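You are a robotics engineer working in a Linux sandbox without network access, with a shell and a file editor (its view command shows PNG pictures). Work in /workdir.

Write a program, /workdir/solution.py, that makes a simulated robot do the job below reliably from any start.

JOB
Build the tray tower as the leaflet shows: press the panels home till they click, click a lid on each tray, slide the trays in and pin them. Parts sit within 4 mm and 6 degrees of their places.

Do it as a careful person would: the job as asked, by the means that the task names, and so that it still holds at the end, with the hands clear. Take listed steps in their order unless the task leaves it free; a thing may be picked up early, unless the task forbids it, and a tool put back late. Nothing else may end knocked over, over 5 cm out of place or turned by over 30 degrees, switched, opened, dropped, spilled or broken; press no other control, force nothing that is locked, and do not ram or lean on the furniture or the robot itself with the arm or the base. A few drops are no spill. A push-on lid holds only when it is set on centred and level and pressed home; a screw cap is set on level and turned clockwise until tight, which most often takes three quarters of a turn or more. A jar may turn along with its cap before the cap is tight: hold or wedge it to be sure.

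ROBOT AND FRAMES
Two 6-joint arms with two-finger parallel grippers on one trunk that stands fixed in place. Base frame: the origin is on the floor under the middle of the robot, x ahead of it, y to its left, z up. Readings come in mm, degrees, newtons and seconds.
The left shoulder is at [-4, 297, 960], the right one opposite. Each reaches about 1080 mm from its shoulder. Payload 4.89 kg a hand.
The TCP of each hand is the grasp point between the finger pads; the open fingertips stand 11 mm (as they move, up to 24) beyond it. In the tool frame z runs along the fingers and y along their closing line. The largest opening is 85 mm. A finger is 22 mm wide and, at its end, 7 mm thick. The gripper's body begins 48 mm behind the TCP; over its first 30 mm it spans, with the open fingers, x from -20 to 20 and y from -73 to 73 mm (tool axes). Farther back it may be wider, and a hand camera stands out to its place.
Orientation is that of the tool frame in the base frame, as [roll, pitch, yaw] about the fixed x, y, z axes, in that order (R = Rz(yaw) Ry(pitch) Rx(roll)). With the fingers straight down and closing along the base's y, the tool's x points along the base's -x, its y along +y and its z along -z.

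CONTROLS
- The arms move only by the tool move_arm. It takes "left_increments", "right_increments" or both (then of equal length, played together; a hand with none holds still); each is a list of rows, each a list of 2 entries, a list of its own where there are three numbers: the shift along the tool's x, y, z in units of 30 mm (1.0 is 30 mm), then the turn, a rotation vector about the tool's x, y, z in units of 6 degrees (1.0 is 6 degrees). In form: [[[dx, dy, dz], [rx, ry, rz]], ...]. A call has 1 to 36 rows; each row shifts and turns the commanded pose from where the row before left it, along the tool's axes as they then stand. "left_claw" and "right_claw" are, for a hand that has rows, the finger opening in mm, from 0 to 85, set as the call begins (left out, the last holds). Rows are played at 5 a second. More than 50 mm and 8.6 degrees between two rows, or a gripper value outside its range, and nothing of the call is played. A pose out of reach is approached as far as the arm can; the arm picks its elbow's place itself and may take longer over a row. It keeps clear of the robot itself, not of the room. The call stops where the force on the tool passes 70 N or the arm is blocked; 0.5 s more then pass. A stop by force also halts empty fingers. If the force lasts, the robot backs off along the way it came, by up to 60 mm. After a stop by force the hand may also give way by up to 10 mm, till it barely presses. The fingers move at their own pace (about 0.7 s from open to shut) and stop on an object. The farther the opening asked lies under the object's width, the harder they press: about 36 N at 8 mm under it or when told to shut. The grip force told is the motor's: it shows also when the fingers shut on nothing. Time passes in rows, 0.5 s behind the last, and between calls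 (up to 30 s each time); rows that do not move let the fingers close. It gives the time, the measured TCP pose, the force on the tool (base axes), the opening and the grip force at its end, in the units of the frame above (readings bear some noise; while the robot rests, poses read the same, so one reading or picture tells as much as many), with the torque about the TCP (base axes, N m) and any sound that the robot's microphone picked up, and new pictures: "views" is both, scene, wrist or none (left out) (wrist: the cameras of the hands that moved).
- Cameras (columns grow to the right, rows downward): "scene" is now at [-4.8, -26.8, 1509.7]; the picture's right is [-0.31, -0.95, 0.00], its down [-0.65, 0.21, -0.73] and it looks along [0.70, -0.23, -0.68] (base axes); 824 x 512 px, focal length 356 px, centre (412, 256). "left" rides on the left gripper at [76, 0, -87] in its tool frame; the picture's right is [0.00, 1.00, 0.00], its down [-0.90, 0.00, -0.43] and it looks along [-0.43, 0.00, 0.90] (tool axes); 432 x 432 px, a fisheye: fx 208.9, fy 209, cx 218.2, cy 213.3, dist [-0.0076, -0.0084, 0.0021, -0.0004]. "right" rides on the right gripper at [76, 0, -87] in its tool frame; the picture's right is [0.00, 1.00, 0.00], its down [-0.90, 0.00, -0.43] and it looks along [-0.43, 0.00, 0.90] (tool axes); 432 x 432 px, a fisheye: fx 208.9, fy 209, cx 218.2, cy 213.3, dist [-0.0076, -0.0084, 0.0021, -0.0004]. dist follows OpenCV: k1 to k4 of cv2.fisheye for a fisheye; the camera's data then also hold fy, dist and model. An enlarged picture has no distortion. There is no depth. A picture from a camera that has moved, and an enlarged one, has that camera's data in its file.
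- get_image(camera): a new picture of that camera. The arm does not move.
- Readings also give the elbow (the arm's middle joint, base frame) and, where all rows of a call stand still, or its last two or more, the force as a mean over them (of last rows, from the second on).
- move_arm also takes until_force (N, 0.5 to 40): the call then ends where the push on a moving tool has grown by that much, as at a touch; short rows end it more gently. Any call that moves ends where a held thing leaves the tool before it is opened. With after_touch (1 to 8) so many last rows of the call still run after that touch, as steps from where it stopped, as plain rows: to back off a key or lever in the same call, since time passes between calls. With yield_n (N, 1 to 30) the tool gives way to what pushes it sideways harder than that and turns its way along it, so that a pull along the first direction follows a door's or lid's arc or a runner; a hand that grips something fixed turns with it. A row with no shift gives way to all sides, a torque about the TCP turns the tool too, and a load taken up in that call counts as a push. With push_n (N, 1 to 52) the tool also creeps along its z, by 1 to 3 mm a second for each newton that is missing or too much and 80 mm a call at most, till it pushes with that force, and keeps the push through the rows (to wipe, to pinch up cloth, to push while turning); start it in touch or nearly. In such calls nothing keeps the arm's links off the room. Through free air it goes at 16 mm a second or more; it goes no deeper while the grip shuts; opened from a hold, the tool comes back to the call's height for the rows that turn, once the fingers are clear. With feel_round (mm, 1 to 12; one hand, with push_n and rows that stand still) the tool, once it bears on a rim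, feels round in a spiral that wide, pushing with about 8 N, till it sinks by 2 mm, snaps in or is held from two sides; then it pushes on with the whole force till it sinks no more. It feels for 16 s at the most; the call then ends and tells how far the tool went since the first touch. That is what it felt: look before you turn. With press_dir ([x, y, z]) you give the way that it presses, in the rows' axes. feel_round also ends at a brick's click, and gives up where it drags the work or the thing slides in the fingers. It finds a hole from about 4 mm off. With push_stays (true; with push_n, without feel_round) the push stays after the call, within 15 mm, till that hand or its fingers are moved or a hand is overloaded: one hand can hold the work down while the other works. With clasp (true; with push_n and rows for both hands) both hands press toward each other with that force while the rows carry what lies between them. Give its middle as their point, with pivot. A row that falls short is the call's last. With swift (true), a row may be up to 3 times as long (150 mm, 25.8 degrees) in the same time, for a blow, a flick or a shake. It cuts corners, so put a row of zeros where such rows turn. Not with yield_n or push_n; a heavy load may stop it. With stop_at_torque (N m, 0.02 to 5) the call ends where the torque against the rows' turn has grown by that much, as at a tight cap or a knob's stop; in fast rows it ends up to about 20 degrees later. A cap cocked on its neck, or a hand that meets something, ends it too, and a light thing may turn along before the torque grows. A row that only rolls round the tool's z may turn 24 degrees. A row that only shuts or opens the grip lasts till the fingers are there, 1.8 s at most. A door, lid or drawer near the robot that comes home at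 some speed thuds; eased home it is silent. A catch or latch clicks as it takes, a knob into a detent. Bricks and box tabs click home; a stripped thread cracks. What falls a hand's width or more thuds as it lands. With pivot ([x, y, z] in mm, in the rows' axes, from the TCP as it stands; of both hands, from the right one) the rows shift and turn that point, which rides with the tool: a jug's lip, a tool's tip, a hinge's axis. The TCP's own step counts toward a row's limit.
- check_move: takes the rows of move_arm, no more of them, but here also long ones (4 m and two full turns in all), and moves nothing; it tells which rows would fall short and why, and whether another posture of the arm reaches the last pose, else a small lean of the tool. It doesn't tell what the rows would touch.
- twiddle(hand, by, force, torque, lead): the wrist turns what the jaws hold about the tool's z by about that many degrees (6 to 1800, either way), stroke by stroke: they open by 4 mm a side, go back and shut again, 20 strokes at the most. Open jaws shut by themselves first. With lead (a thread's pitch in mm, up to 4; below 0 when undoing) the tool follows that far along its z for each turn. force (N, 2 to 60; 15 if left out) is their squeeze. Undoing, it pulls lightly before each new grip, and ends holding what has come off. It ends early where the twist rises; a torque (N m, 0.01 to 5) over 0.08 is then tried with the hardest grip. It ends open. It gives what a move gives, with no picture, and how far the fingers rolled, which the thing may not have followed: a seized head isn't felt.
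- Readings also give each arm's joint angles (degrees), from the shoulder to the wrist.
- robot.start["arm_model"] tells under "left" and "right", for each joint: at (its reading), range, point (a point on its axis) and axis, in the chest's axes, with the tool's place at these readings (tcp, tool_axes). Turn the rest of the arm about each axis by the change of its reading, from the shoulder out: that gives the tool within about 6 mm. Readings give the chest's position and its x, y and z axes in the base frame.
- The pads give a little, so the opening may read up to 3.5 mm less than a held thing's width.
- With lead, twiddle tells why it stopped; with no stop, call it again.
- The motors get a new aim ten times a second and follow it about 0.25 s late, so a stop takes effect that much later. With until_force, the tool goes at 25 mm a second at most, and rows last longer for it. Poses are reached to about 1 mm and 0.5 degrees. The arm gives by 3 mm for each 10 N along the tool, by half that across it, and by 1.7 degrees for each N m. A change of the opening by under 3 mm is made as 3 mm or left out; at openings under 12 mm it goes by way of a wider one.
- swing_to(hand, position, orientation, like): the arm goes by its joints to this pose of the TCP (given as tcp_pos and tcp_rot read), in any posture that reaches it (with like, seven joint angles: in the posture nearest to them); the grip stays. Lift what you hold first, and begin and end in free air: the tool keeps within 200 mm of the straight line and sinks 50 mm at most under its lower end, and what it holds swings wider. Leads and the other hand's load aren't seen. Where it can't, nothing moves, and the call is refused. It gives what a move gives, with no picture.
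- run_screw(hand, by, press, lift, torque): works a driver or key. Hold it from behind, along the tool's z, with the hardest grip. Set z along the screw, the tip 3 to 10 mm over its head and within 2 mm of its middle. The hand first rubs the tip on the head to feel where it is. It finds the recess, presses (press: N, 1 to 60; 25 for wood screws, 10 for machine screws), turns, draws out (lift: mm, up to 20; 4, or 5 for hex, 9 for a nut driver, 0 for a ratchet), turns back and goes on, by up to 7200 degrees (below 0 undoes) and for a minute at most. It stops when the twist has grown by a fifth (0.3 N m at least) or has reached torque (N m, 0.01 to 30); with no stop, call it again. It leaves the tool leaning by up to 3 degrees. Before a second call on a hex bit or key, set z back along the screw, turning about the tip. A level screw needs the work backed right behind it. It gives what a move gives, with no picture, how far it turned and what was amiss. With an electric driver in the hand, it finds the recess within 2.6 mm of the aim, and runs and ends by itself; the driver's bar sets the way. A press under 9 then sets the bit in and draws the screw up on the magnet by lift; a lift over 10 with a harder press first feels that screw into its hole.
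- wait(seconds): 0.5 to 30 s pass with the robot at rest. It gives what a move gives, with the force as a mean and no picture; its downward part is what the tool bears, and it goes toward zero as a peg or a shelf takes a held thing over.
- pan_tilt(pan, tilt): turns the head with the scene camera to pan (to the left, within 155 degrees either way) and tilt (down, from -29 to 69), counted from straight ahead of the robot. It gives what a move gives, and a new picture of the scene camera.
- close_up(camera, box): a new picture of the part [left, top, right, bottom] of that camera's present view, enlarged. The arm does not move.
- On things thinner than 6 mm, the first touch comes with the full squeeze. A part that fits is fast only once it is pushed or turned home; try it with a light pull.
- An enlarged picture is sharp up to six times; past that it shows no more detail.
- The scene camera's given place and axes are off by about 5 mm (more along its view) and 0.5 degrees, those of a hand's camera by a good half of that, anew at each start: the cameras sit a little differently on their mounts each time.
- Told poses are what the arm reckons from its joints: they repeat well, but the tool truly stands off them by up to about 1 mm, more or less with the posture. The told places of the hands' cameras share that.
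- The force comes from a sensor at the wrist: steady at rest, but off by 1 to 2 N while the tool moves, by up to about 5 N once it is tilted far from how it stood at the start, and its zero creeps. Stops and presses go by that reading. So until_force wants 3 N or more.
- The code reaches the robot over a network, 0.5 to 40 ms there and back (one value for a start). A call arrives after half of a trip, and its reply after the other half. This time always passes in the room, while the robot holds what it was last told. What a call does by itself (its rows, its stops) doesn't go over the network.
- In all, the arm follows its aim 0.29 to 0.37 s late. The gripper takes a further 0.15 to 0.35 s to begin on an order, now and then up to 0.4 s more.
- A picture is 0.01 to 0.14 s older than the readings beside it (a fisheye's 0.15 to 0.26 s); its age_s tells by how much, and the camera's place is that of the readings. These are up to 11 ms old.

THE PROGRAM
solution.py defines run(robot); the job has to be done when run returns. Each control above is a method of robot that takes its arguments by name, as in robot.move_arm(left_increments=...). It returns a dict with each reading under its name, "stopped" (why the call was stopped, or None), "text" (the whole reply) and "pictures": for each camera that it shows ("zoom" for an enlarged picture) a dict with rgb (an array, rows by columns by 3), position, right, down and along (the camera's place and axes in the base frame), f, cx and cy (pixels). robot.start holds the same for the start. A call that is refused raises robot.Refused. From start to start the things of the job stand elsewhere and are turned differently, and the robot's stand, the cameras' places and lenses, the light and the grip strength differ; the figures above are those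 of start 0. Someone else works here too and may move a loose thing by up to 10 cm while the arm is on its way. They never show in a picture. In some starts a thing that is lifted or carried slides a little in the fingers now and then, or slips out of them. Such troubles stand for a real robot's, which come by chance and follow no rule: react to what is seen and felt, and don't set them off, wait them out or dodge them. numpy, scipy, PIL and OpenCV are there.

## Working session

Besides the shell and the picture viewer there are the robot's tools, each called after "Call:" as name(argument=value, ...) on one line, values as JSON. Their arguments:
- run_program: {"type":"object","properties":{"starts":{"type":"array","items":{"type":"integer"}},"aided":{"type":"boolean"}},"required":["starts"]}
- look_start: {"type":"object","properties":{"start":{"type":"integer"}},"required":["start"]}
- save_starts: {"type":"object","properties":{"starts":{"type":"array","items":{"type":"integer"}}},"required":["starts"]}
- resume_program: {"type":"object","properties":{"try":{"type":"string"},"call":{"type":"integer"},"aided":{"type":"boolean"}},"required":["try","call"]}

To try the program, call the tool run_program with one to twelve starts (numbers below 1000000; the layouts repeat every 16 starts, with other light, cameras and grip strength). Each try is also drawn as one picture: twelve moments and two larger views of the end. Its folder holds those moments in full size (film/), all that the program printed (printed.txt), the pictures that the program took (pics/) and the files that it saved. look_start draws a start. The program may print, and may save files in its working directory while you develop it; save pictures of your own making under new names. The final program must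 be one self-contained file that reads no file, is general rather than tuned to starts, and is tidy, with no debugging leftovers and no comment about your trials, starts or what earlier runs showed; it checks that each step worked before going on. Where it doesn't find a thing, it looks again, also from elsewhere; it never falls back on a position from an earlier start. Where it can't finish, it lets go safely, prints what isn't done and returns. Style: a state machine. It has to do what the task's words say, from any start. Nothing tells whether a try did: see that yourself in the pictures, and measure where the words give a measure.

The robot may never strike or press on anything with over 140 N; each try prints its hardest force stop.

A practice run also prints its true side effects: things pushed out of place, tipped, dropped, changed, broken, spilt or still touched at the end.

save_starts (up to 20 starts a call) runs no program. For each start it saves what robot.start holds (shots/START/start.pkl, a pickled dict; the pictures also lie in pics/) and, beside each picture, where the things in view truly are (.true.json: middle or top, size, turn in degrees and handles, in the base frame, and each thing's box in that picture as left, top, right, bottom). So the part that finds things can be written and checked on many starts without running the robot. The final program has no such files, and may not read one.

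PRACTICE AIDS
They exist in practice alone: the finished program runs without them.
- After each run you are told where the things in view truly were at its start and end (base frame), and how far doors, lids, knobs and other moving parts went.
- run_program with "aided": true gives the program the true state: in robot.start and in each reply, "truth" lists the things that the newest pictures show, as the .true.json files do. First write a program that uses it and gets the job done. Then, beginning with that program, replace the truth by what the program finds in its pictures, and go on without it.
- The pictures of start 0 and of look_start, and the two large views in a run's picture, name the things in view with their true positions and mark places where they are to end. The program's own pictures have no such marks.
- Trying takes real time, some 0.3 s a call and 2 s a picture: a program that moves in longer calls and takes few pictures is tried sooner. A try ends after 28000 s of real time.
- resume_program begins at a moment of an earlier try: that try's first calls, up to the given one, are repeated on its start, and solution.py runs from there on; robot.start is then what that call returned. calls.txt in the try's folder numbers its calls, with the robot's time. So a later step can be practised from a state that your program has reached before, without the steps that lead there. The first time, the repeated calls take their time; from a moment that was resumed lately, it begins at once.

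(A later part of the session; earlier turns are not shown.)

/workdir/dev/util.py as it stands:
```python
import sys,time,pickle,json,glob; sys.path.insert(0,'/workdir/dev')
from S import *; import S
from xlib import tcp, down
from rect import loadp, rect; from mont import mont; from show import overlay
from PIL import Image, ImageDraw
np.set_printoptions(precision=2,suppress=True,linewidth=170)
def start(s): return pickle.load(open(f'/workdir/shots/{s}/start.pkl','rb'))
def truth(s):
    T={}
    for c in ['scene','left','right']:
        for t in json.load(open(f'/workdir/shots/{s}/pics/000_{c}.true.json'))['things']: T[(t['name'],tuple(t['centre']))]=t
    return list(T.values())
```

Call:
run_program(starts=[571,572,573,574,576,577,579,582,584,585,586,591])

```text
start 571: the program ran to its end; ended at 783 s after 499 calls; force stops 0; side effects: none; picture: runs/060_start571/film.png
truly, at the start (base frame, mm): tower base middle [773.0, -217.0, 749.0], turned -75.0 degrees; green drill tray middle [675.0, -535.0, 747.0], turned -104.0 degrees; yellow drill tray middle [852.0, -349.0, 747.0], turned 101.0 degrees; red drill tray middle [720.0, -654.0, 747.0], turned 64.0 degrees; blue drill tray middle [684.0, -406.0, 747.0], turned 9.0 degrees; locking pin middle [624.0, 49.0, 815.0], turned -52.0 degrees; teal tower side middle [797.0, 78.0, 822.0], turned -77.0 degrees; tower back middle [816.0, -2.0, 822.0], turned -77.0 degrees; purple tower side middle [835.0, -83.0, 822.0], turned -77.0 degrees; tower top middle [603.0, -102.0, 754.0], turned -158.0 degrees; tray lid middle [824.0, -524.0, 747.0], turned -86.0 degrees; tray lid middle [575.0, -301.0, 747.0], turned 85.0 degrees; tray lid middle [968.0, -532.0, 747.0], turned 8.0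 degrees; tray lid middle [878.0, -429.0, 747.0], turned -91.0 degrees; pin block middle [624.0, 49.0, 762.0], turned -52.0 degrees; panel rack middle [816.0, -2.0, 749.0], turned -77.0 degrees
truly, at the end (base frame, mm): tower base middle [782.0, -214.0, 749.0], turned -76.0 degrees; green drill tray middle [779.0, -215.0, 769.0], turned -76.0 degrees; yellow drill tray middle [779.0, -215.0, 801.0], turned -76.0 degrees; red drill tray middle [779.0, -215.0, 833.0], turned -76.0 degrees; blue drill tray middle [778.0, -214.0, 865.0], turned -76.0 degrees; locking pin middle [732.0, -226.0, 818.0], turned 75.0 degrees; teal tower side middle [785.0, -184.0, 822.0], turned -76.0 degrees; tower back middle [839.0, -200.0, 822.0], turned -76.0 degrees; purple tower side middle [799.0, -239.0, 822.0], turned -76.0 degrees; tower top middle [796.0, -210.0, 904.0], turned -76.0 degrees; tray lid middle [793.0, -211.0, 845.0], turned 104.0 degrees; tray lid middle [793.0, -211.0, 813.0], turned 104.0 degrees; tray lid middle [793.0, -210.0, 877.0], turned 104.0 degrees; tray lid middle [793.0, -212.0, 781.0], turned -75.0 degrees
pick: the red does not come up
pick: the lid 4 is not held as it should be
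The tray tower is built and pinned.

start 572: the program ran to its end; ended at 853 s after 536 calls; force stops 0; side effects: none; picture: runs/060_start572/film.png
truly, at the start (base frame, mm): tower base middle [786.0, -127.0, 749.0], turned -76.0 degrees; green drill tray middle [754.0, -422.0, 747.0], turned -91.0 degrees; yellow drill tray middle [679.0, -255.0, 747.0], turned 90.0 degrees; red drill tray middle [795.0, -514.0, 747.0], turned -75.0 degrees; blue drill tray middle [767.0, -333.0, 747.0], turned -85.0 degrees; locking pin middle [701.0, 119.0, 815.0], turned -76.0 degrees; teal tower side middle [839.0, 179.0, 822.0], turned -82.0 degrees; tower back middle [850.0, 97.0, 822.0], turned -82.0 degrees; purple tower side middle [862.0, 15.0, 822.0], turned -82.0 degrees; tower top middle [626.0, -30.0, 754.0], turned -86.0 degrees; tray lid middle [990.0, -505.0, 747.0], turned 2.0 degrees; tray lid middle [899.0, -257.0, 747.0], turned -105.0 degrees; tray lid middle [635.0, -412.0, 747.0], turned 170.0 degrees; tray lid middle [912.0, -359.0, 747.0], turned -10.0 degrees; pin block middle [701.0, 119.0, 762.0], turned -76.0 degrees; panel rack middle [850.0, 97.0, 749.0], turned -82.0 degrees
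truly, at the end (base frame, mm): tower base middle [788.0, -125.0, 749.0], turned -77.0 degrees; green drill tray middle [785.0, -126.0, 769.0], turned -77.0 degrees; yellow drill tray middle [784.0, -125.0, 801.0], turned -77.0 degrees; red drill tray middle [785.0, -126.0, 833.0], turned -77.0 degrees; blue drill tray middle [784.0, -125.0, 865.0], turned -77.0 degrees; locking pin middle [737.0, -137.0, 818.0], turned -77.0 degrees; teal tower side middle [792.0, -95.0, 822.0], turned -77.0 degrees; tower back middle [846.0, -112.0, 822.0], turned -77.0 degrees; purple tower side middle [805.0, -150.0, 822.0], turned -77.0 degrees; tower top middle [803.0, -121.0, 904.0], turned -77.0 degrees; tray lid middle [799.0, -122.0, 877.0], turned 103.0 degrees; tray lid middle [799.0, -122.0, 813.0], turned -77.0 degrees; tray lid middle [799.0, -123.0, 845.0], turned 103.0 degrees; tray lid middle [800.0, -123.0, 781.0], turned -77.0 degrees
check: the lid 4 is not where it was
The tray tower is built and pinned.

start 573: the program ran to its end; ended at 755 s after 473 calls; force stops 0; side effects: none; picture: runs/060_start573/film.png
truly, at the start (base frame, mm): tower base middle [717.0, -252.0, 749.0], turned -93.0 degrees; green drill tray middle [601.0, -532.0, 747.0], turned 95.0 degrees; yellow drill tray middle [697.0, -362.0, 747.0], turned -93.0 degrees; red drill tray middle [635.0, -628.0, 747.0], turned 77.0 degrees; blue drill tray middle [660.0, -445.0, 747.0], turned -92.0 degrees; locking pin middle [644.0, 31.0, 815.0], turned -85.0 degrees; teal tower side middle [817.0, 28.0, 822.0], turned -90.0 degrees; tower back middle [817.0, -55.0, 822.0], turned -90.0 degrees; purple tower side middle [816.0, -137.0, 822.0], turned -90.0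 degrees; tower top middle [639.0, -79.0, 754.0], turned 113.0 degrees; tray lid middle [811.0, -491.0, 747.0], turned -111.0 degrees; tray lid middle [843.0, -396.0, 747.0], turned -89.0 degrees; tray lid middle [812.0, -591.0, 747.0], turned -64.0 degrees; tray lid middle [569.0, -344.0, 747.0], turned 33.0 degrees; pin block middle [643.0, 31.0, 762.0], turned -85.0 degrees; panel rack middle [817.0, -55.0, 749.0], turned -90.0 degrees
truly, at the end (base frame, mm): tower base middle [720.0, -252.0, 749.0], turned -93.0 degrees; green drill tray middle [716.0, -252.0, 769.0], turned -92.0 degrees; yellow drill tray middle [716.0, -252.0, 801.0], turned -92.0 degrees; red drill tray middle [716.0, -253.0, 833.0], turned -92.0 degrees; blue drill tray middle [716.0, -252.0, 865.0], turned -92.0 degrees; locking pin middle [669.0, -251.0, 818.0], turned 88.0 degrees; teal tower side middle [731.0, -224.0, 822.0], turned -93.0 degrees; tower back middle [779.0, -255.0, 822.0], turned -92.0 degrees; purple tower side middle [729.0, -281.0, 822.0], turned -93.0 degrees; tower top middle [735.0, -253.0, 904.0], turned -93.0 degrees; tray lid middle [731.0, -252.0, 813.0], turned 88.0 degrees; tray lid middle [731.0, -253.0, 781.0], turned -93.0 degrees; tray lid middle [731.0, -254.0, 845.0], turned 88.0 degrees; tray lid middle [731.0, -253.0, 877.0], turned 88.0 degrees
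press: the lid 1 does not click home
press: the lid 1 does not click home
The tray tower is built and pinned.

start 574: the program ran to its end; ended at 661 s after 418 calls; force stops 0; side effects: none; picture: runs/060_start574/film.png
truly, at the start (base frame, mm): tower base middle [694.0, -191.0, 749.0], turned -100.0 degrees; green drill tray middle [585.0, -503.0, 747.0], turned -86.0 degrees; yellow drill tray middle [667.0, -315.0, 747.0], turned -90.0 degrees; red drill tray middle [626.0, -579.0, 747.0], turned -89.0 degrees; blue drill tray middle [616.0, -402.0, 747.0], turned 105.0 degrees; locking pin middle [650.0, 102.0, 815.0], turned -54.0 degrees; teal tower side middle [785.0, 125.0, 822.0], turned -81.0 degrees; tower back middle [799.0, 44.0, 822.0], turned -81.0 degrees; purple tower side middle [812.0, -38.0, 822.0], turned -81.0 degrees; tower top middle [625.0, -21.0, 754.0], turned -78.0 degrees; tray lid middle [809.0, -487.0, 747.0], turned -81.0 degrees; tray lid middle [845.0, -309.0, 747.0], turned -92.0 degrees; tray lid middle [769.0, -583.0, 747.0], turned -76.0 degrees; tray lid middle [771.0, -396.0, 747.0], turned -79.0 degrees; pin block middle [650.0, 102.0, 762.0], turned -54.0 degrees; panel rack middle [799.0, 44.0, 749.0], turned -81.0 degrees
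truly, at the end (base frame, mm): tower base middle [701.0, -192.0, 749.0], turned -101.0 degrees; green drill tray middle [697.0, -192.0, 769.0], turned -101.0 degrees; yellow drill tray middle [697.0, -192.0, 801.0], turned -101.0 degrees; red drill tray middle [697.0, -192.0, 833.0], turned -101.0 degrees; blue drill tray middle [697.0, -192.0, 865.0], turned -101.0 degrees; locking pin middle [651.0, -183.0, 818.0], turned 49.0 degrees; teal tower side middle [716.0, -166.0, 822.0], turned -101.0 degrees; tower back middle [758.0, -203.0, 822.0], turned -101.0 degrees; purple tower side middle [705.0, -222.0, 822.0], turned -101.0 degrees; tower top middle [715.0, -195.0, 904.0], turned -101.0 degrees; tray lid middle [712.0, -195.0, 845.0], turned -101.0 degrees; tray lid middle [711.0, -195.0, 781.0], turned -101.0 degrees; tray lid middle [711.0, -195.0, 877.0], turned 79.0 degrees; tray lid middle [712.0, -195.0, 813.0], turned 79.0 degrees
The tray tower is built and pinned.

start 576: the program ran to its end; ended at 836 s after 504 calls; force stops 0; side effects: none; picture: runs/060_start576/film.png
truly, at the start (base frame, mm): tower base middle [738.0, -205.0, 749.0], turned 90.0 degrees; green drill tray middle [726.0, -480.0, 747.0], turned -80.0 degrees; yellow drill tray middle [698.0, -318.0, 747.0], turned -88.0 degrees; red drill tray middle [711.0, -582.0, 747.0], turned 95.0 degrees; blue drill tray middle [724.0, -393.0, 747.0], turned -88.0 degrees; locking pin middle [689.0, 86.0, 815.0], turned -82.0 degrees; teal tower side middle [848.0, 133.0, 822.0], turned -85.0 degrees; tower back middle [855.0, 51.0, 822.0], turned -85.0 degrees; purple tower side middle [862.0, -31.0, 822.0], turned -85.0 degrees; tower top middle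 [702.0, -75.0, 754.0], turned 76.0 degrees; tray lid middle [1006.0, -549.0, 747.0], turned -2.0 degrees; tray lid middle [894.0, -189.0, 747.0], turned -97.0 degrees; tray lid middle [918.0, -521.0, 747.0], turned 163.0 degrees; tray lid middle [900.0, -315.0, 747.0], turned -114.0 degrees; pin block middle [689.0, 86.0, 762.0], turned -82.0 degrees; panel rack middle [855.0, 51.0, 749.0], turned -85.0 degrees
truly, at the end (base frame, mm): tower base middle [744.0, -206.0, 749.0], turned -90.0 degrees; green drill tray middle [740.0, -205.0, 769.0], turned -90.0 degrees; yellow drill tray middle [740.0, -206.0, 801.0], turned -90.0 degrees; red drill tray middle [740.0, -205.0, 833.0], turned -89.0 degrees; blue drill tray middle [740.0, -206.0, 865.0], turned -89.0 degrees; locking pin middle [691.0, -206.0, 818.0], turned 90.0 degrees; teal tower side middle [754.0, -177.0, 822.0], turned -89.0 degrees; tower back middle [802.0, -205.0, 822.0], turned -90.0 degrees; purple tower side middle [754.0, -234.0, 822.0], turned -90.0 degrees; tower top middle [758.0, -205.0, 904.0], turned -90.0 degrees; tray lid middle [755.0, -205.0, 877.0], turned 91.0 degrees; tray lid middle [755.0, -205.0, 781.0], turned -90.0 degrees; tray lid middle [755.0, -205.0, 845.0], turned -89.0 degrees; tray lid middle [755.0, -206.0, 813.0], turned -90.0 degrees
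check: the lid 1 is not where it was
The tray tower is built and pinned.

start 577: the program ran to its end; ended at 661 s after 417 calls; force stops 0; side effects: none; picture: runs/060_start577/film.png
truly, at the start (base frame, mm): tower base middle [639.0, 518.0, 749.0], turned -39.0 degrees; green drill tray middle [752.0, 204.0, 747.0], turned -53.0 degrees; yellow drill tray middle [606.0, 316.0, 747.0], turned 149.0 degrees; red drill tray middle [786.0, 77.0, 747.0], turned -31.0 degrees; blue drill tray middle [698.0, 286.0, 747.0], turned -41.0 degrees; locking pin middle [349.0, 574.0, 815.0], turned -17.0 degrees; teal tower side middle [447.0, 773.0, 822.0], turned -53.0 degrees; tower back middle [496.0, 707.0, 822.0], turned -53.0 degrees; purple tower side middle [546.0, 641.0, 822.0], turned -53.0 degrees; tower top middle [459.0, 407.0, 754.0], turned -49.0 degrees; tray lid middle [894.0, 333.0, 747.0], turned -29.0 degrees; tray lid middle [738.0, 452.0, 747.0], turned -38.0 degrees; tray lid middle [980.0, 287.0, 747.0], turned 138.0 degrees; tray lid middle [807.0, 398.0, 747.0], turned -49.0 degrees; pin block middle [349.0, 574.0, 762.0], turned -17.0 degrees; roof knob middle [233.0, 986.0, 770.0], turned -45.0 degrees
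truly, at the end (base frame, mm): tower base middle [640.0, 521.0, 749.0], turned -40.0 degrees; green drill tray middle [638.0, 518.0, 769.0], turned -40.0 degrees; yellow drill tray middle [637.0, 518.0, 801.0], turned -39.0 degrees; red drill tray middle [637.0, 519.0, 833.0], turned -39.0 degrees; blue drill tray middle [637.0, 518.0, 865.0], turned -40.0 degrees; locking pin middle [608.0, 481.0, 818.0], turned 50.0 degrees; teal tower side middle [624.0, 547.0, 822.0], turned -40.0 degrees; tower back middle [677.0, 566.0, 822.0], turned -39.0 degrees; purple tower side middle [668.0, 511.0, 822.0], turned -40.0 degrees; tower top middle [649.0, 532.0, 904.0], turned -39.0 degrees; tray lid middle [646.0, 530.0, 813.0], turned 141.0 degrees; tray lid middle [647.0, 530.0, 877.0], turned 140.0 degrees; tray lid middle [647.0, 530.0, 845.0], turned 141.0 degrees; tray lid middle [647.0, 530.0, 781.0], turned -39.0 degrees
The tray tower is built and pinned.

start 579: the program ran to its end; ended at 727 s after 452 calls; force stops 0; side effects: none; picture: runs/060_start579/film.png
truly, at the start (base frame, mm): tower base middle [748.0, -346.0, 749.0], turned -84.0 degrees; green drill tray middle [613.0, -580.0, 747.0], turned -86.0 degrees; yellow drill tray middle [583.0, -417.0, 747.0], turned -15.0 degrees; red drill tray middle [701.0, -729.0, 747.0], turned -74.0 degrees; blue drill tray middle [554.0, -700.0, 747.0], turned -9.0 degrees; locking pin middle [689.0, -82.0, 815.0], turned -62.0 degrees; teal tower side middle [808.0, -63.0, 822.0], turned -82.0 degrees; tower back middle [819.0, -145.0, 822.0], turned -82.0 degrees; purple tower side middle [830.0, -227.0, 822.0], turned -82.0 degrees; tower top middle [582.0, -188.0, 754.0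], turned 6.0 degrees; tray lid middle [830.0, -553.0, 747.0], turned -69.0 degrees; tray lid middle [832.0, -461.0, 747.0], turned -85.0 degrees; tray lid middle [842.0, -681.0, 747.0], turned -60.0 degrees; tray lid middle [691.0, -470.0, 747.0], turned -79.0 degrees; pin block middle [689.0, -82.0, 762.0], turned -62.0 degrees; panel rack middle [819.0, -145.0, 749.0], turned -82.0 degrees
truly, at the end (base frame, mm): tower base middle [753.0, -346.0, 749.0], turned -84.0 degrees; green drill tray middle [750.0, -347.0, 769.0], turned -83.0 degrees; yellow drill tray middle [750.0, -347.0, 801.0], turned -83.0 degrees; red drill tray middle [750.0, -347.0, 833.0], turned -83.0 degrees; blue drill tray middle [750.0, -347.0, 865.0], turned -84.0 degrees; locking pin middle [703.0, -352.0, 818.0], turned -173.0 degrees; teal tower side middle [760.0, -317.0, 822.0], turned -83.0 degrees; tower back middle [812.0, -339.0, 822.0], turned -83.0 degrees; purple tower side middle [767.0, -373.0, 822.0], turned -83.0 degrees; tower top middle [768.0, -344.0, 904.0], turned -84.0 degrees; tray lid middle [765.0, -345.0, 781.0], turned 97.0 degrees; tray lid middle [764.0, -345.0, 877.0], turned -84.0 degrees; tray lid middle [765.0, -345.0, 845.0], turned -83.0 degrees; tray lid middle [765.0, -345.0, 813.0], turned 97.0 degrees
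The tray tower is built and pinned.

start 582: the program ran to its end; ended at 690 s after 445 calls; force stops 0; side effects: none; picture: runs/060_start582/film.png
truly, at the start (base frame, mm): tower base middle [823.0, -223.0, 749.0], turned -109.0 degrees; green drill tray middle [729.0, -535.0, 747.0], turned -90.0 degrees; yellow drill tray middle [638.0, -321.0, 747.0], turned 134.0 degrees; red drill tray middle [700.0, -637.0, 747.0], turned -87.0 degrees; blue drill tray middle [678.0, -445.0, 747.0], turned 81.0 degrees; locking pin middle [690.0, 30.0, 815.0], turned -63.0 degrees; teal tower side middle [867.0, 79.0, 822.0], turned -93.0 degrees; tower back middle [864.0, -3.0, 822.0], turned -93.0 degrees; purple tower side middle [860.0, -86.0, 822.0], turned -93.0 degrees; tower top middle [639.0, -96.0, 754.0], turned -108.0 degrees; tray lid middle [898.0, -532.0, 747.0], turned -94.0 degrees; tray lid middle [795.0, -361.0, 747.0], turned 97.0 degrees; tray lid middle [913.0, -624.0, 747.0], turned -105.0 degrees; tray lid middle [815.0, -450.0, 747.0], turned -86.0 degrees; pin block middle [690.0, 30.0, 762.0], turned -63.0 degrees
truly, at the end (base frame, mm): tower base middle [831.0, -222.0, 749.0], turned -109.0 degrees; green drill tray middle [827.0, -221.0, 769.0], turned -109.0 degrees; yellow drill tray middle [828.0, -220.0, 801.0], turned -109.0 degrees; red drill tray middle [827.0, -219.0, 833.0], turned -109.0 degrees; blue drill tray middle [827.0, -220.0, 865.0], turned -109.0 degrees; locking pin middle [782.0, -205.0, 818.0], turned 160.0 degrees; teal tower side middle [850.0, -198.0, 822.0], turned -109.0 degrees; tower back middle [886.0, -241.0, 822.0], turned -109.0 degrees; purple tower side middle [831.0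, -252.0, 822.0], turned -109.0 degrees; tower top middle [845.0, -226.0, 904.0], turned -109.0 degrees; tray lid middle [842.0, -226.0, 781.0], turned -109.0 degrees; tray lid middle [841.0, -224.0, 845.0], turned -109.0 degrees; tray lid middle [841.0, -224.0, 877.0], turned 71.0 degrees; tray lid middle [842.0, -225.0, 813.0], turned -109.0 degrees
pick: the back does not come up
The tray tower is built and pinned.

start 584: the program ran to its end; ended at 924 s after 551 calls; force stops 0; side effects: none; picture: runs/060_start584/film.png
truly, at the start (base frame, mm): tower base middle [823.0, -122.0, 749.0], turned 87.0 degrees; green drill tray middle [656.0, -430.0, 747.0], turned -89.0 degrees; yellow drill tray middle [618.0, -249.0, 747.0], turned 74.0 degrees; red drill tray middle [649.0, -530.0, 747.0], turned 61.0 degrees; blue drill tray middle [638.0, -354.0, 747.0], turned -90.0 degrees; locking pin middle [613.0, 85.0, 815.0], turned -88.0 degrees; teal tower side middle [835.0, 154.0, 822.0], turned -89.0 degrees; tower back middle [836.0, 71.0, 822.0], turned -89.0 degrees; purple tower side middle [836.0, -11.0, 822.0], turned -89.0 degrees; tower top middle [629.0, -83.0, 754.0], turned -164.0 degrees; tray lid middle [914.0, -417.0, 747.0], turned -95.0 degrees; tray lid middle [801.0, -249.0, 747.0], turned -80.0 degrees; tray lid middle [976.0, -521.0, 747.0], turned -30.0 degrees; tray lid middle [795.0, -359.0, 747.0], turned -68.0 degrees; pin block middle [613.0, 85.0, 762.0], turned -88.0 degrees; panel rack middle [836.0, 71.0, 749.0], turned -89.0 degrees
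truly, at the end (base frame, mm): tower base middle [829.0, -119.0, 749.0], turned -91.0 degrees; green drill tray middle [825.0, -119.0, 769.0], turned -91.0 degrees; yellow drill tray middle [825.0, -119.0, 801.0], turned -90.0 degrees; red drill tray middle [825.0, -119.0, 833.0], turned -90.0 degrees; blue drill tray middle [825.0, -119.0, 865.0], turned -90.0 degrees; locking pin middle [778.0, -120.0, 818.0], turned 90.0 degrees; teal tower side middle [839.0, -91.0, 822.0], turned -91.0 degrees; tower back middle [887.0, -120.0, 822.0], turned -91.0 degrees; purple tower side middle [839.0, -148.0, 822.0], turned -91.0 degrees; tower top middle [843.0, -119.0, 904.0], turned -91.0 degrees; tray lid middle [840.0, -119.0, 845.0], turned -90.0 degrees; tray lid middle [840.0, -119.0, 813.0], turned 90.0 degrees; tray lid middle [840.0, -119.0, 877.0], turned -90.0 degrees; tray lid middle [840.0, -119.0, 781.0], turned -91.0 degrees
pick: the red does not come up
The tray tower is built and pinned.

start 585: the program ran to its end; ended at 804 s after 493 calls; force stops 0; side effects: none; picture: runs/060_start585/film.png
truly, at the start (base frame, mm): tower base middle [819.0, -205.0, 749.0], turned 19.0 degrees; green drill tray middle [747.0, -448.0, 747.0], turned -89.0 degrees; yellow drill tray middle [678.0, -215.0, 747.0], turned 8.0 degrees; red drill tray middle [605.0, -446.0, 747.0], turned -105.0 degrees; blue drill tray middle [630.0, -341.0, 747.0], turned -113.0 degrees; locking pin middle [611.0, 106.0, 815.0], turned -107.0 degrees; teal tower side middle [811.0, 110.0, 822.0], turned -103.0 degrees; tower back middle [792.0, 30.0, 822.0], turned -103.0 degrees; purple tower side middle [773.0, -51.0, 822.0], turned -103.0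 degrees; tower top middle [593.0, -28.0, 754.0], turned -23.0 degrees; tray lid middle [954.0, -541.0, 747.0], turned 3.0 degrees; tray lid middle [573.0, -165.0, 747.0], turned 90.0 degrees; tray lid middle [864.0, -540.0, 747.0], turned -174.0 degrees; tray lid middle [826.0, -351.0, 747.0], turned -88.0 degrees; pin block middle [611.0, 106.0, 762.0], turned -107.0 degrees; panel rack middle [792.0, 30.0, 749.0], turned -103.0 degrees
truly, at the end (base frame, mm): tower base middle [844.0, -205.0, 749.0], turned -90.0 degrees; green drill tray middle [840.0, -206.0, 769.0], turned -90.0 degrees; yellow drill tray middle [840.0, -205.0, 801.0], turned -90.0 degrees; red drill tray middle [840.0, -205.0, 833.0], turned -90.0 degrees; blue drill tray middle [839.0, -205.0, 865.0], turned -90.0 degrees; locking pin middle [793.0, -206.0, 818.0], turned -1.0 degrees; teal tower side middle [854.0, -176.0, 822.0], turned -90.0 degrees; tower back middle [902.0, -205.0, 822.0], turned -90.0 degrees; purple tower side middle [854.0, -233.0, 822.0], turned -90.0 degrees; tower top middle [858.0, -205.0, 904.0], turned -90.0 degrees; tray lid middle [854.0, -205.0, 877.0], turned 90.0 degrees; tray lid middle [855.0, -206.0, 781.0], turned 90.0 degrees; tray lid middle [855.0, -205.0, 845.0], turned -90.0 degrees; tray lid middle [855.0, -205.0, 813.0], turned -90.0 degrees
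The tray tower is built and pinned.

start 586: the program ran to its end; ended at 855 s after 519 calls; force stops 0; side effects: none; picture: runs/060_start586/film.png
truly, at the start (base frame, mm): tower base middle [814.0, -170.0, 749.0], turned 7.0 degrees; green drill tray middle [684.0, -442.0, 747.0], turned -91.0 degrees; yellow drill tray middle [567.0, -221.0, 747.0], turned 96.0 degrees; red drill tray middle [590.0, -538.0, 747.0], turned -119.0 degrees; blue drill tray middle [654.0, -331.0, 747.0], turned 4.0 degrees; locking pin middle [670.0, 142.0, 815.0], turned -66.0 degrees; teal tower side middle [832.0, 155.0, 822.0], turned -102.0 degrees; tower back middle [814.0, 75.0, 822.0], turned -102.0 degrees; purple tower side middle [796.0, -6.0, 822.0], turned -102.0 degrees; tower top middle [590.0, 10.0, 754.0], turned -100.0 degrees; tray lid middle [868.0, -392.0, 747.0], turned -14.0 degrees; tray lid middle [748.0, -334.0, 747.0], turned -78.0 degrees; tray lid middle [884.0, -502.0, 747.0], turned -102.0 degrees; tray lid middle [654.0, -122.0, 747.0], turned 153.0 degrees; pin block middle [670.0, 142.0, 762.0], turned -66.0 degrees; panel rack middle [814.0, 75.0, 749.0], turned -102.0 degrees
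truly, at the end (base frame, mm): tower base middle [820.0, -169.0, 749.0], turned -91.0 degrees; green drill tray middle [816.0, -168.0, 769.0], turned -91.0 degrees; yellow drill tray middle [816.0, -169.0, 801.0], turned -91.0 degrees; red drill tray middle [816.0, -169.0, 833.0], turned -91.0 degrees; blue drill tray middle [816.0, -168.0, 865.0], turned -91.0 degrees; locking pin middle [768.0, -167.0, 818.0], turned -170.0 degrees; teal tower side middle [830.0, -140.0, 822.0], turned -91.0 degrees; tower back middle [878.0, -170.0, 822.0], turned -91.0 degrees; purple tower side middle [829.0, -197.0, 822.0], turned -91.0 degrees; tower top middle [834.0, -169.0, 904.0], turned -91.0 degrees; tray lid middle [831.0, -168.0, 781.0], turned -91.0 degrees; tray lid middle [831.0, -169.0, 813.0], turned -91.0 degrees; tray lid middle [831.0, -168.0, 877.0], turned -91.0 degrees; tray lid middle [831.0, -169.0, 845.0], turned 89.0 degrees
The tray tower is built and pinned.

start 591: the program ran to its end; ended at 854 s after 482 calls; force stops 0; side effects: none; picture: runs/060_start591/film.png
truly, at the start (base frame, mm): tower base middle [693.0, 564.0, 749.0], turned -42.0 degrees; green drill tray middle [815.0, 270.0, 747.0], turned -45.0 degrees; yellow drill tray middle [674.0, 319.0, 747.0], turned -1.0 degrees; red drill tray middle [818.0, 146.0, 747.0], turned 142.0 degrees; blue drill tray middle [1038.0, 433.0, 747.0], turned 50.0 degrees; locking pin middle [392.0, 578.0, 815.0], turned -79.0 degrees; teal tower side middle [480.0, 791.0, 822.0], turned -30.0 degrees; tower back middle [552.0, 750.0, 822.0], turned -30.0 degrees; purple tower side middle [624.0, 710.0, 822.0], turned -30.0 degrees; tower top middle [498.0, 499.0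, 754.0], turned 113.0 degrees; tray lid middle [873.0, 413.0, 747.0], turned -62.0 degrees; tray lid middle [774.0, 451.0, 747.0], turned -55.0 degrees; tray lid middle [940.0, 271.0, 747.0], turned -18.0 degrees; tray lid middle [599.0, 422.0, 747.0], turned -5.0 degrees; pin block middle [392.0, 578.0, 762.0], turned -79.0 degrees; panel rack middle [552.0, 750.0, 749.0], turned -30.0 degrees
truly, at the end (base frame, mm): tower base middle [696.0, 565.0, 749.0], turned -43.0 degrees; green drill tray middle [693.0, 562.0, 769.0], turned -43.0 degrees; yellow drill tray middle [694.0, 561.0, 801.0], turned -43.0 degrees; red drill tray middle [694.0, 561.0, 833.0], turned -43.0 degrees; blue drill tray middle [694.0, 563.0, 865.0], turned -43.0 degrees; locking pin middle [662.0, 528.0, 818.0], turned 47.0 degrees; teal tower side middle [683.0, 592.0, 822.0], turned -43.0 degrees; tower back middle [737.0, 607.0, 822.0], turned -43.0 degrees; purple tower side middle [724.0, 553.0, 822.0], turned -43.0 degrees; tower top middle [706.0, 575.0, 904.0], turned -43.0 degrees; tray lid middle [704.0, 573.0, 781.0], turned 137.0 degrees; tray lid middle [704.0, 574.0, 877.0], turned -43.0 degrees; tray lid middle [704.0, 572.0, 845.0], turned 137.0 degrees; tray lid middle [704.0, 572.0, 813.0], turned -43.0 degrees; pin block middle [392.0, 578.0, 762.0], turned -79.0 degrees
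carry: the left hand was stopped on its way: stopped in row 36 (left hand): the held thing left the tool; the commanded pose is now the measured one
carry: the left hand was stopped on its way: stopped in row 9 (left hand): the held thing left the tool; the commanded pose is now the measured one
The tray tower is built and pinned.
```

```bash
cd /workdir && cmp solution.py dev/sol_060.py && echo same && wc -l solution.py && ls runs | tail -15 && cat dev/leafs.py
```

```text
same
2678 solution.py
058_start427
058_start431
059_start2
060_start571
060_start572
060_start573
060_start574
060_start576
060_start577
060_start579
060_start582
060_start584
060_start585
060_start586
060_start591
from util import *
import os
ims=[]
runs={int(r.split('start')[1])%16:r for r in sorted(glob.glob('/workdir/runs/05[678]_*')+glob.glob('/workdir/runs/06*_*')) if os.path.isdir(r+'/pics')}
for s in range(16):
    if s not in runs: print('none for',s); continue
    T,G=pickle.load(open(f'/workdir/dev/stat{s}.pkl','rb'))
    f=sorted(glob.glob(runs[s]+'/pics/*_zoom.png'),key=lambda f:int(f.split('/')[-1].split('_')[0]))[0]
    d=json.load(open(f[:-4]+'.json')); d['rgb']=np.array(Image.open(f).convert('RGB')); p=Picture(d)
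    u,v=np.meshgrid(np.linspace(230,-230,330),np.linspace(320,60,186))
    pts=apply(G@turn('y',-60.5),np.stack([v,u,0*u],-1).reshape(-1,3)).reshape(186,330,3)
    im=p.sample(p.project(pts)); im=np.clip(im/np.percentile(im.reshape(-1,3),75,axis=0)*235,0,255); g=im.mean(-1,keepdims=True); im=np.clip(g+2*(im-g),0,255)
    im=Image.fromarray(im.astype('uint8')); ImageDraw.Draw(im).text((300,3),str(s),fill=(255,0,0)); ims.append(im)
mont(ims,'/workdir/m0.png',4)
```

```bash
cd /workdir/dev && python3 leafs.py; ls -la /workdir/m0.png
```

```text
-rw-r--r-- 1 agent agent 1772160 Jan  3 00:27 /workdir/m0.png
```

```bash
cd /workdir && ls runs/060_start591 && for s in 571 572 573 574 576 577 579 582 584 585 586 591; do echo "== $s"; cat runs/060_start$s/printed.txt | tail -12; done
```

```text
calls.txt
film
film.png
pics
printed.txt
solution.py
== 571
pick: the red does not come up
pick: the lid 4 is not held as it should be
The tray tower is built and pinned.
== 572
check: the lid 4 is not where it was
The tray tower is built and pinned.
== 573
press: the lid 1 does not click home
press: the lid 1 does not click home
The tray tower is built and pinned.
== 574
The tray tower is built and pinned.
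== 576
check: the lid 1 is not where it was
The tray tower is built and pinned.
== 577
The tray tower is built and pinned.
== 579
The tray tower is built and pinned.
== 582
pick: the back does not come up
The tray tower is built and pinned.
== 584
pick: the red does not come up
The tray tower is built and pinned.
== 585
The tray tower is built and pinned.
== 586
The tray tower is built and pinned.
== 591
carry: the left hand was stopped on its way: stopped in row 36 (left hand): the held thing left the tool; the commanded pose is now the measured one
carry: the left hand was stopped on its way: stopped in row 9 (left hand): the held thing left the tool; the commanded pose is now the measured one
The tray tower is built and pinned.
```

View /workdir/m0.png

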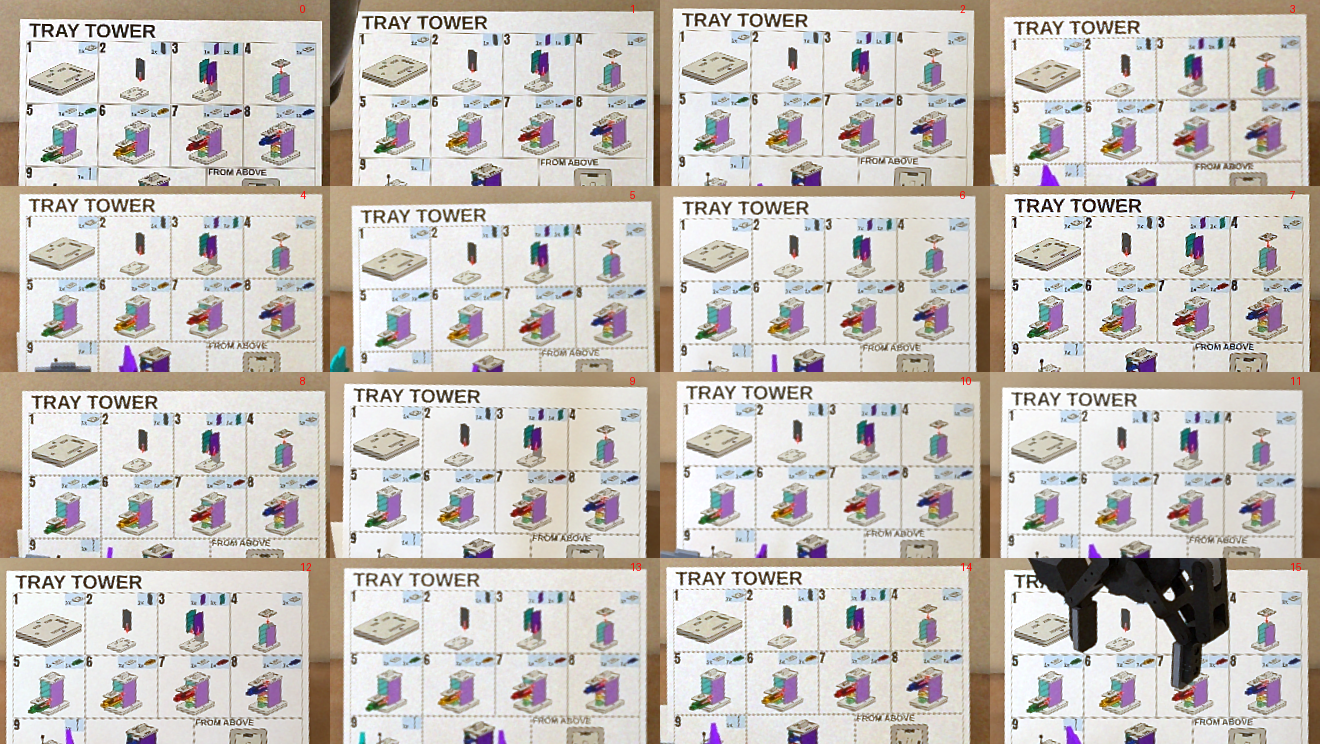

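View /workdir/runs/060_start591/film.png

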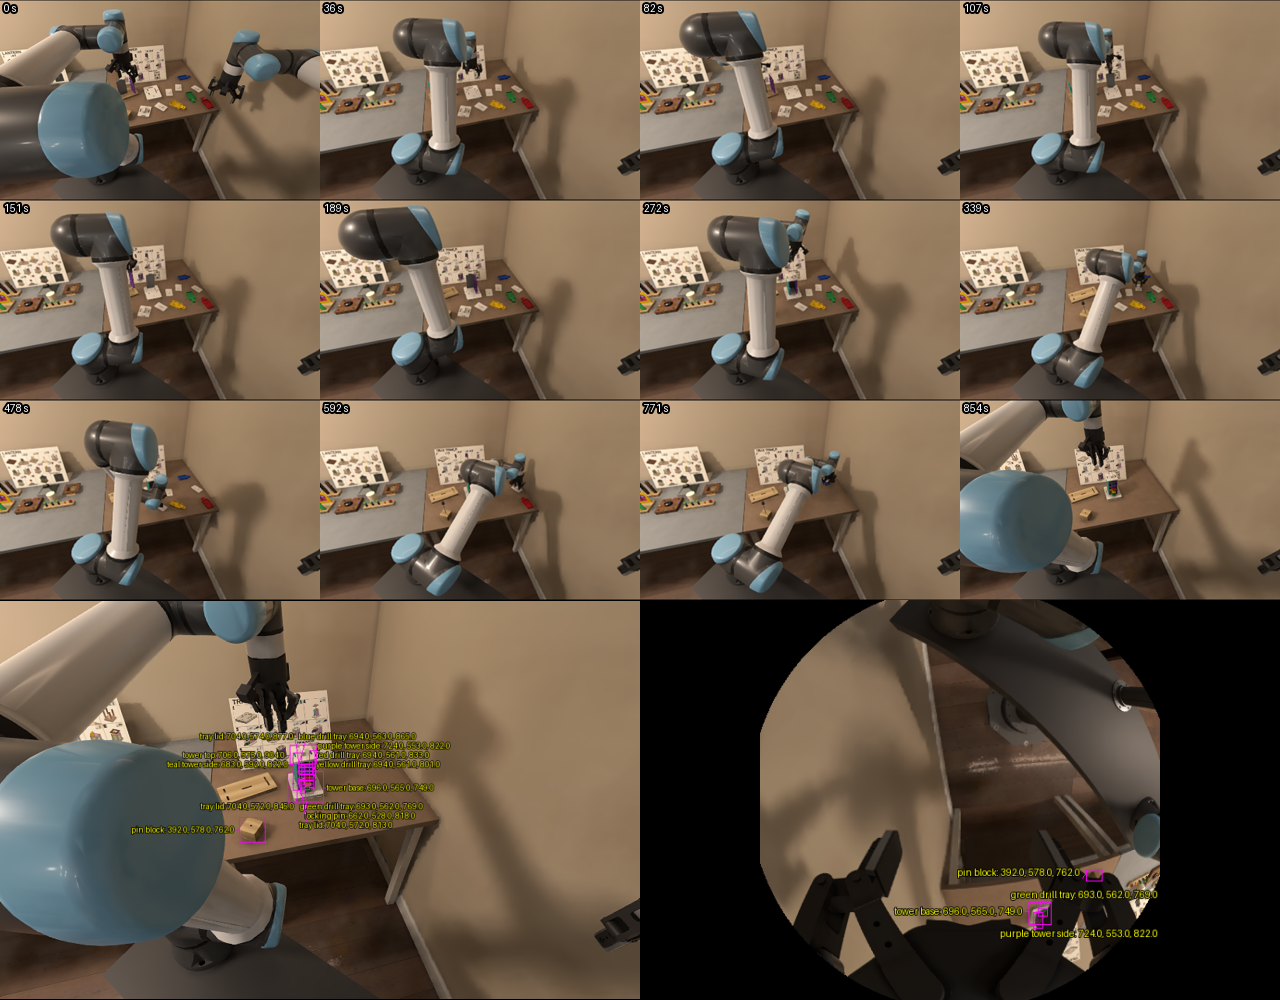

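```bash
cd /workdir && cmp solution.py runs/060_start591/solution.py && echo "same as the file last run" && python3 -m py_compile solution.py && grep -nE "^(import|from) " solution.py; echo ---; grep -niE "\bopen\(|pickle|imwrite|\.save\(|truth|debug|todo|trial|earlier run|start [0-9]|layout|time\.sleep" solution.py; echo ---; grep -n "print(" solution.py; echo ---; sed -n 1,25p solution.py; tail -50 solution.py
```

```text
same as the file last run
5:import copy
6:import itertools
7:import time
8:from collections import Counter, namedtuple
9:from contextlib import contextmanager, suppress
10:from enum import Enum, auto
11:from functools import lru_cache
13:import cv2
14:import numpy as np
15:from scipy.optimize import least_squares
16:from scipy.spatial.distance import cdist
17:from scipy.spatial.transform import Rotation
---
---
2267:                print(f"{state.name.lower()}: {setback}")
2272:        print("Not done: " + ", ".join(undone) if undone else "The tray tower is built and pinned.")
---
"""Builds the tray tower: back, sides, top, four lidded trays and the locking pin.

Lengths are in mm, angles in degrees, forces in N. A pose is a 4 x 4 matrix.
"""
import copy
import itertools
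import time
from collections import Counter, namedtuple
from contextlib import contextmanager, suppress
from enum import Enum, auto
from functools import lru_cache

import cv2
import numpy as np
from scipy.optimize import least_squares
from scipy.spatial.distance import cdist
from scipy.spatial.transform import Rotation

# ---------------------------------------------------------------- geometry

EYE = np.eye(4)
AXES = np.eye(3)


def pose(rotation=AXES, position=(0, 0, 0)):
            if thing.offset[1, 3] < seat.offset[1, 3] - 2:
                raise Setback(f"the {thing.name} tray stands out of the tower")
            thing.fitted = True
        elif thing.fallen:
            thing.last = thing.place
            self.eyes.examine(hand, thing)
        else:
            thing.fitted = seat.parent is self.parts["base"]
            self.look_down_at(thing)
        return State.PLAN

    def recover(self):
        """Backs the hand off and takes stock of what it holds."""
        hand, retreat = self.hand, self.retreat
        self.retreat = None
        if hand.load and not self.holding():
            self.focus = hand.load.place[:3, 3]
            hand.load.go_missing(fell=True)
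            hand.load = None
        if self.move and not hand.load:
            hand.play([], gap=max(self.move.grasp.opening, hand.gap + 8), free=False)
        if retreat is not None:
            hand.play(line(hand.aim, retreat, 8))
        if hand.load and 0 < self.misses < MOST_MISSES and not self.room.missing():
            return State.PLAN
        hand.rise(200)
        return State.RECOVER if hand.load and not self.holding() else State.SEARCH

    def finish(self):
        """Puts down what the hand may still hold, and takes the hands clear."""
        hand = self.hand
        if self.retreat is not None:
            self.recover()
        if hand.load:
            for thing in self.room.missing():   # the hand keeps well clear of where they were seen last
                thing.put(thing.last)
                thing.doubt = SCENE_DOUBT
            seat = self.planner.put_away(self.move)
            if seat is None:
                raise Setback(f"there is no place to put the {hand.load.name} down")
            self.move = self.move._replace(seat=seat)
            self.carry()
            self.lay()
            self.release()
        self.park(hand)
        return State.DONE


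def run(robot):
    Builder(robot).run()
```

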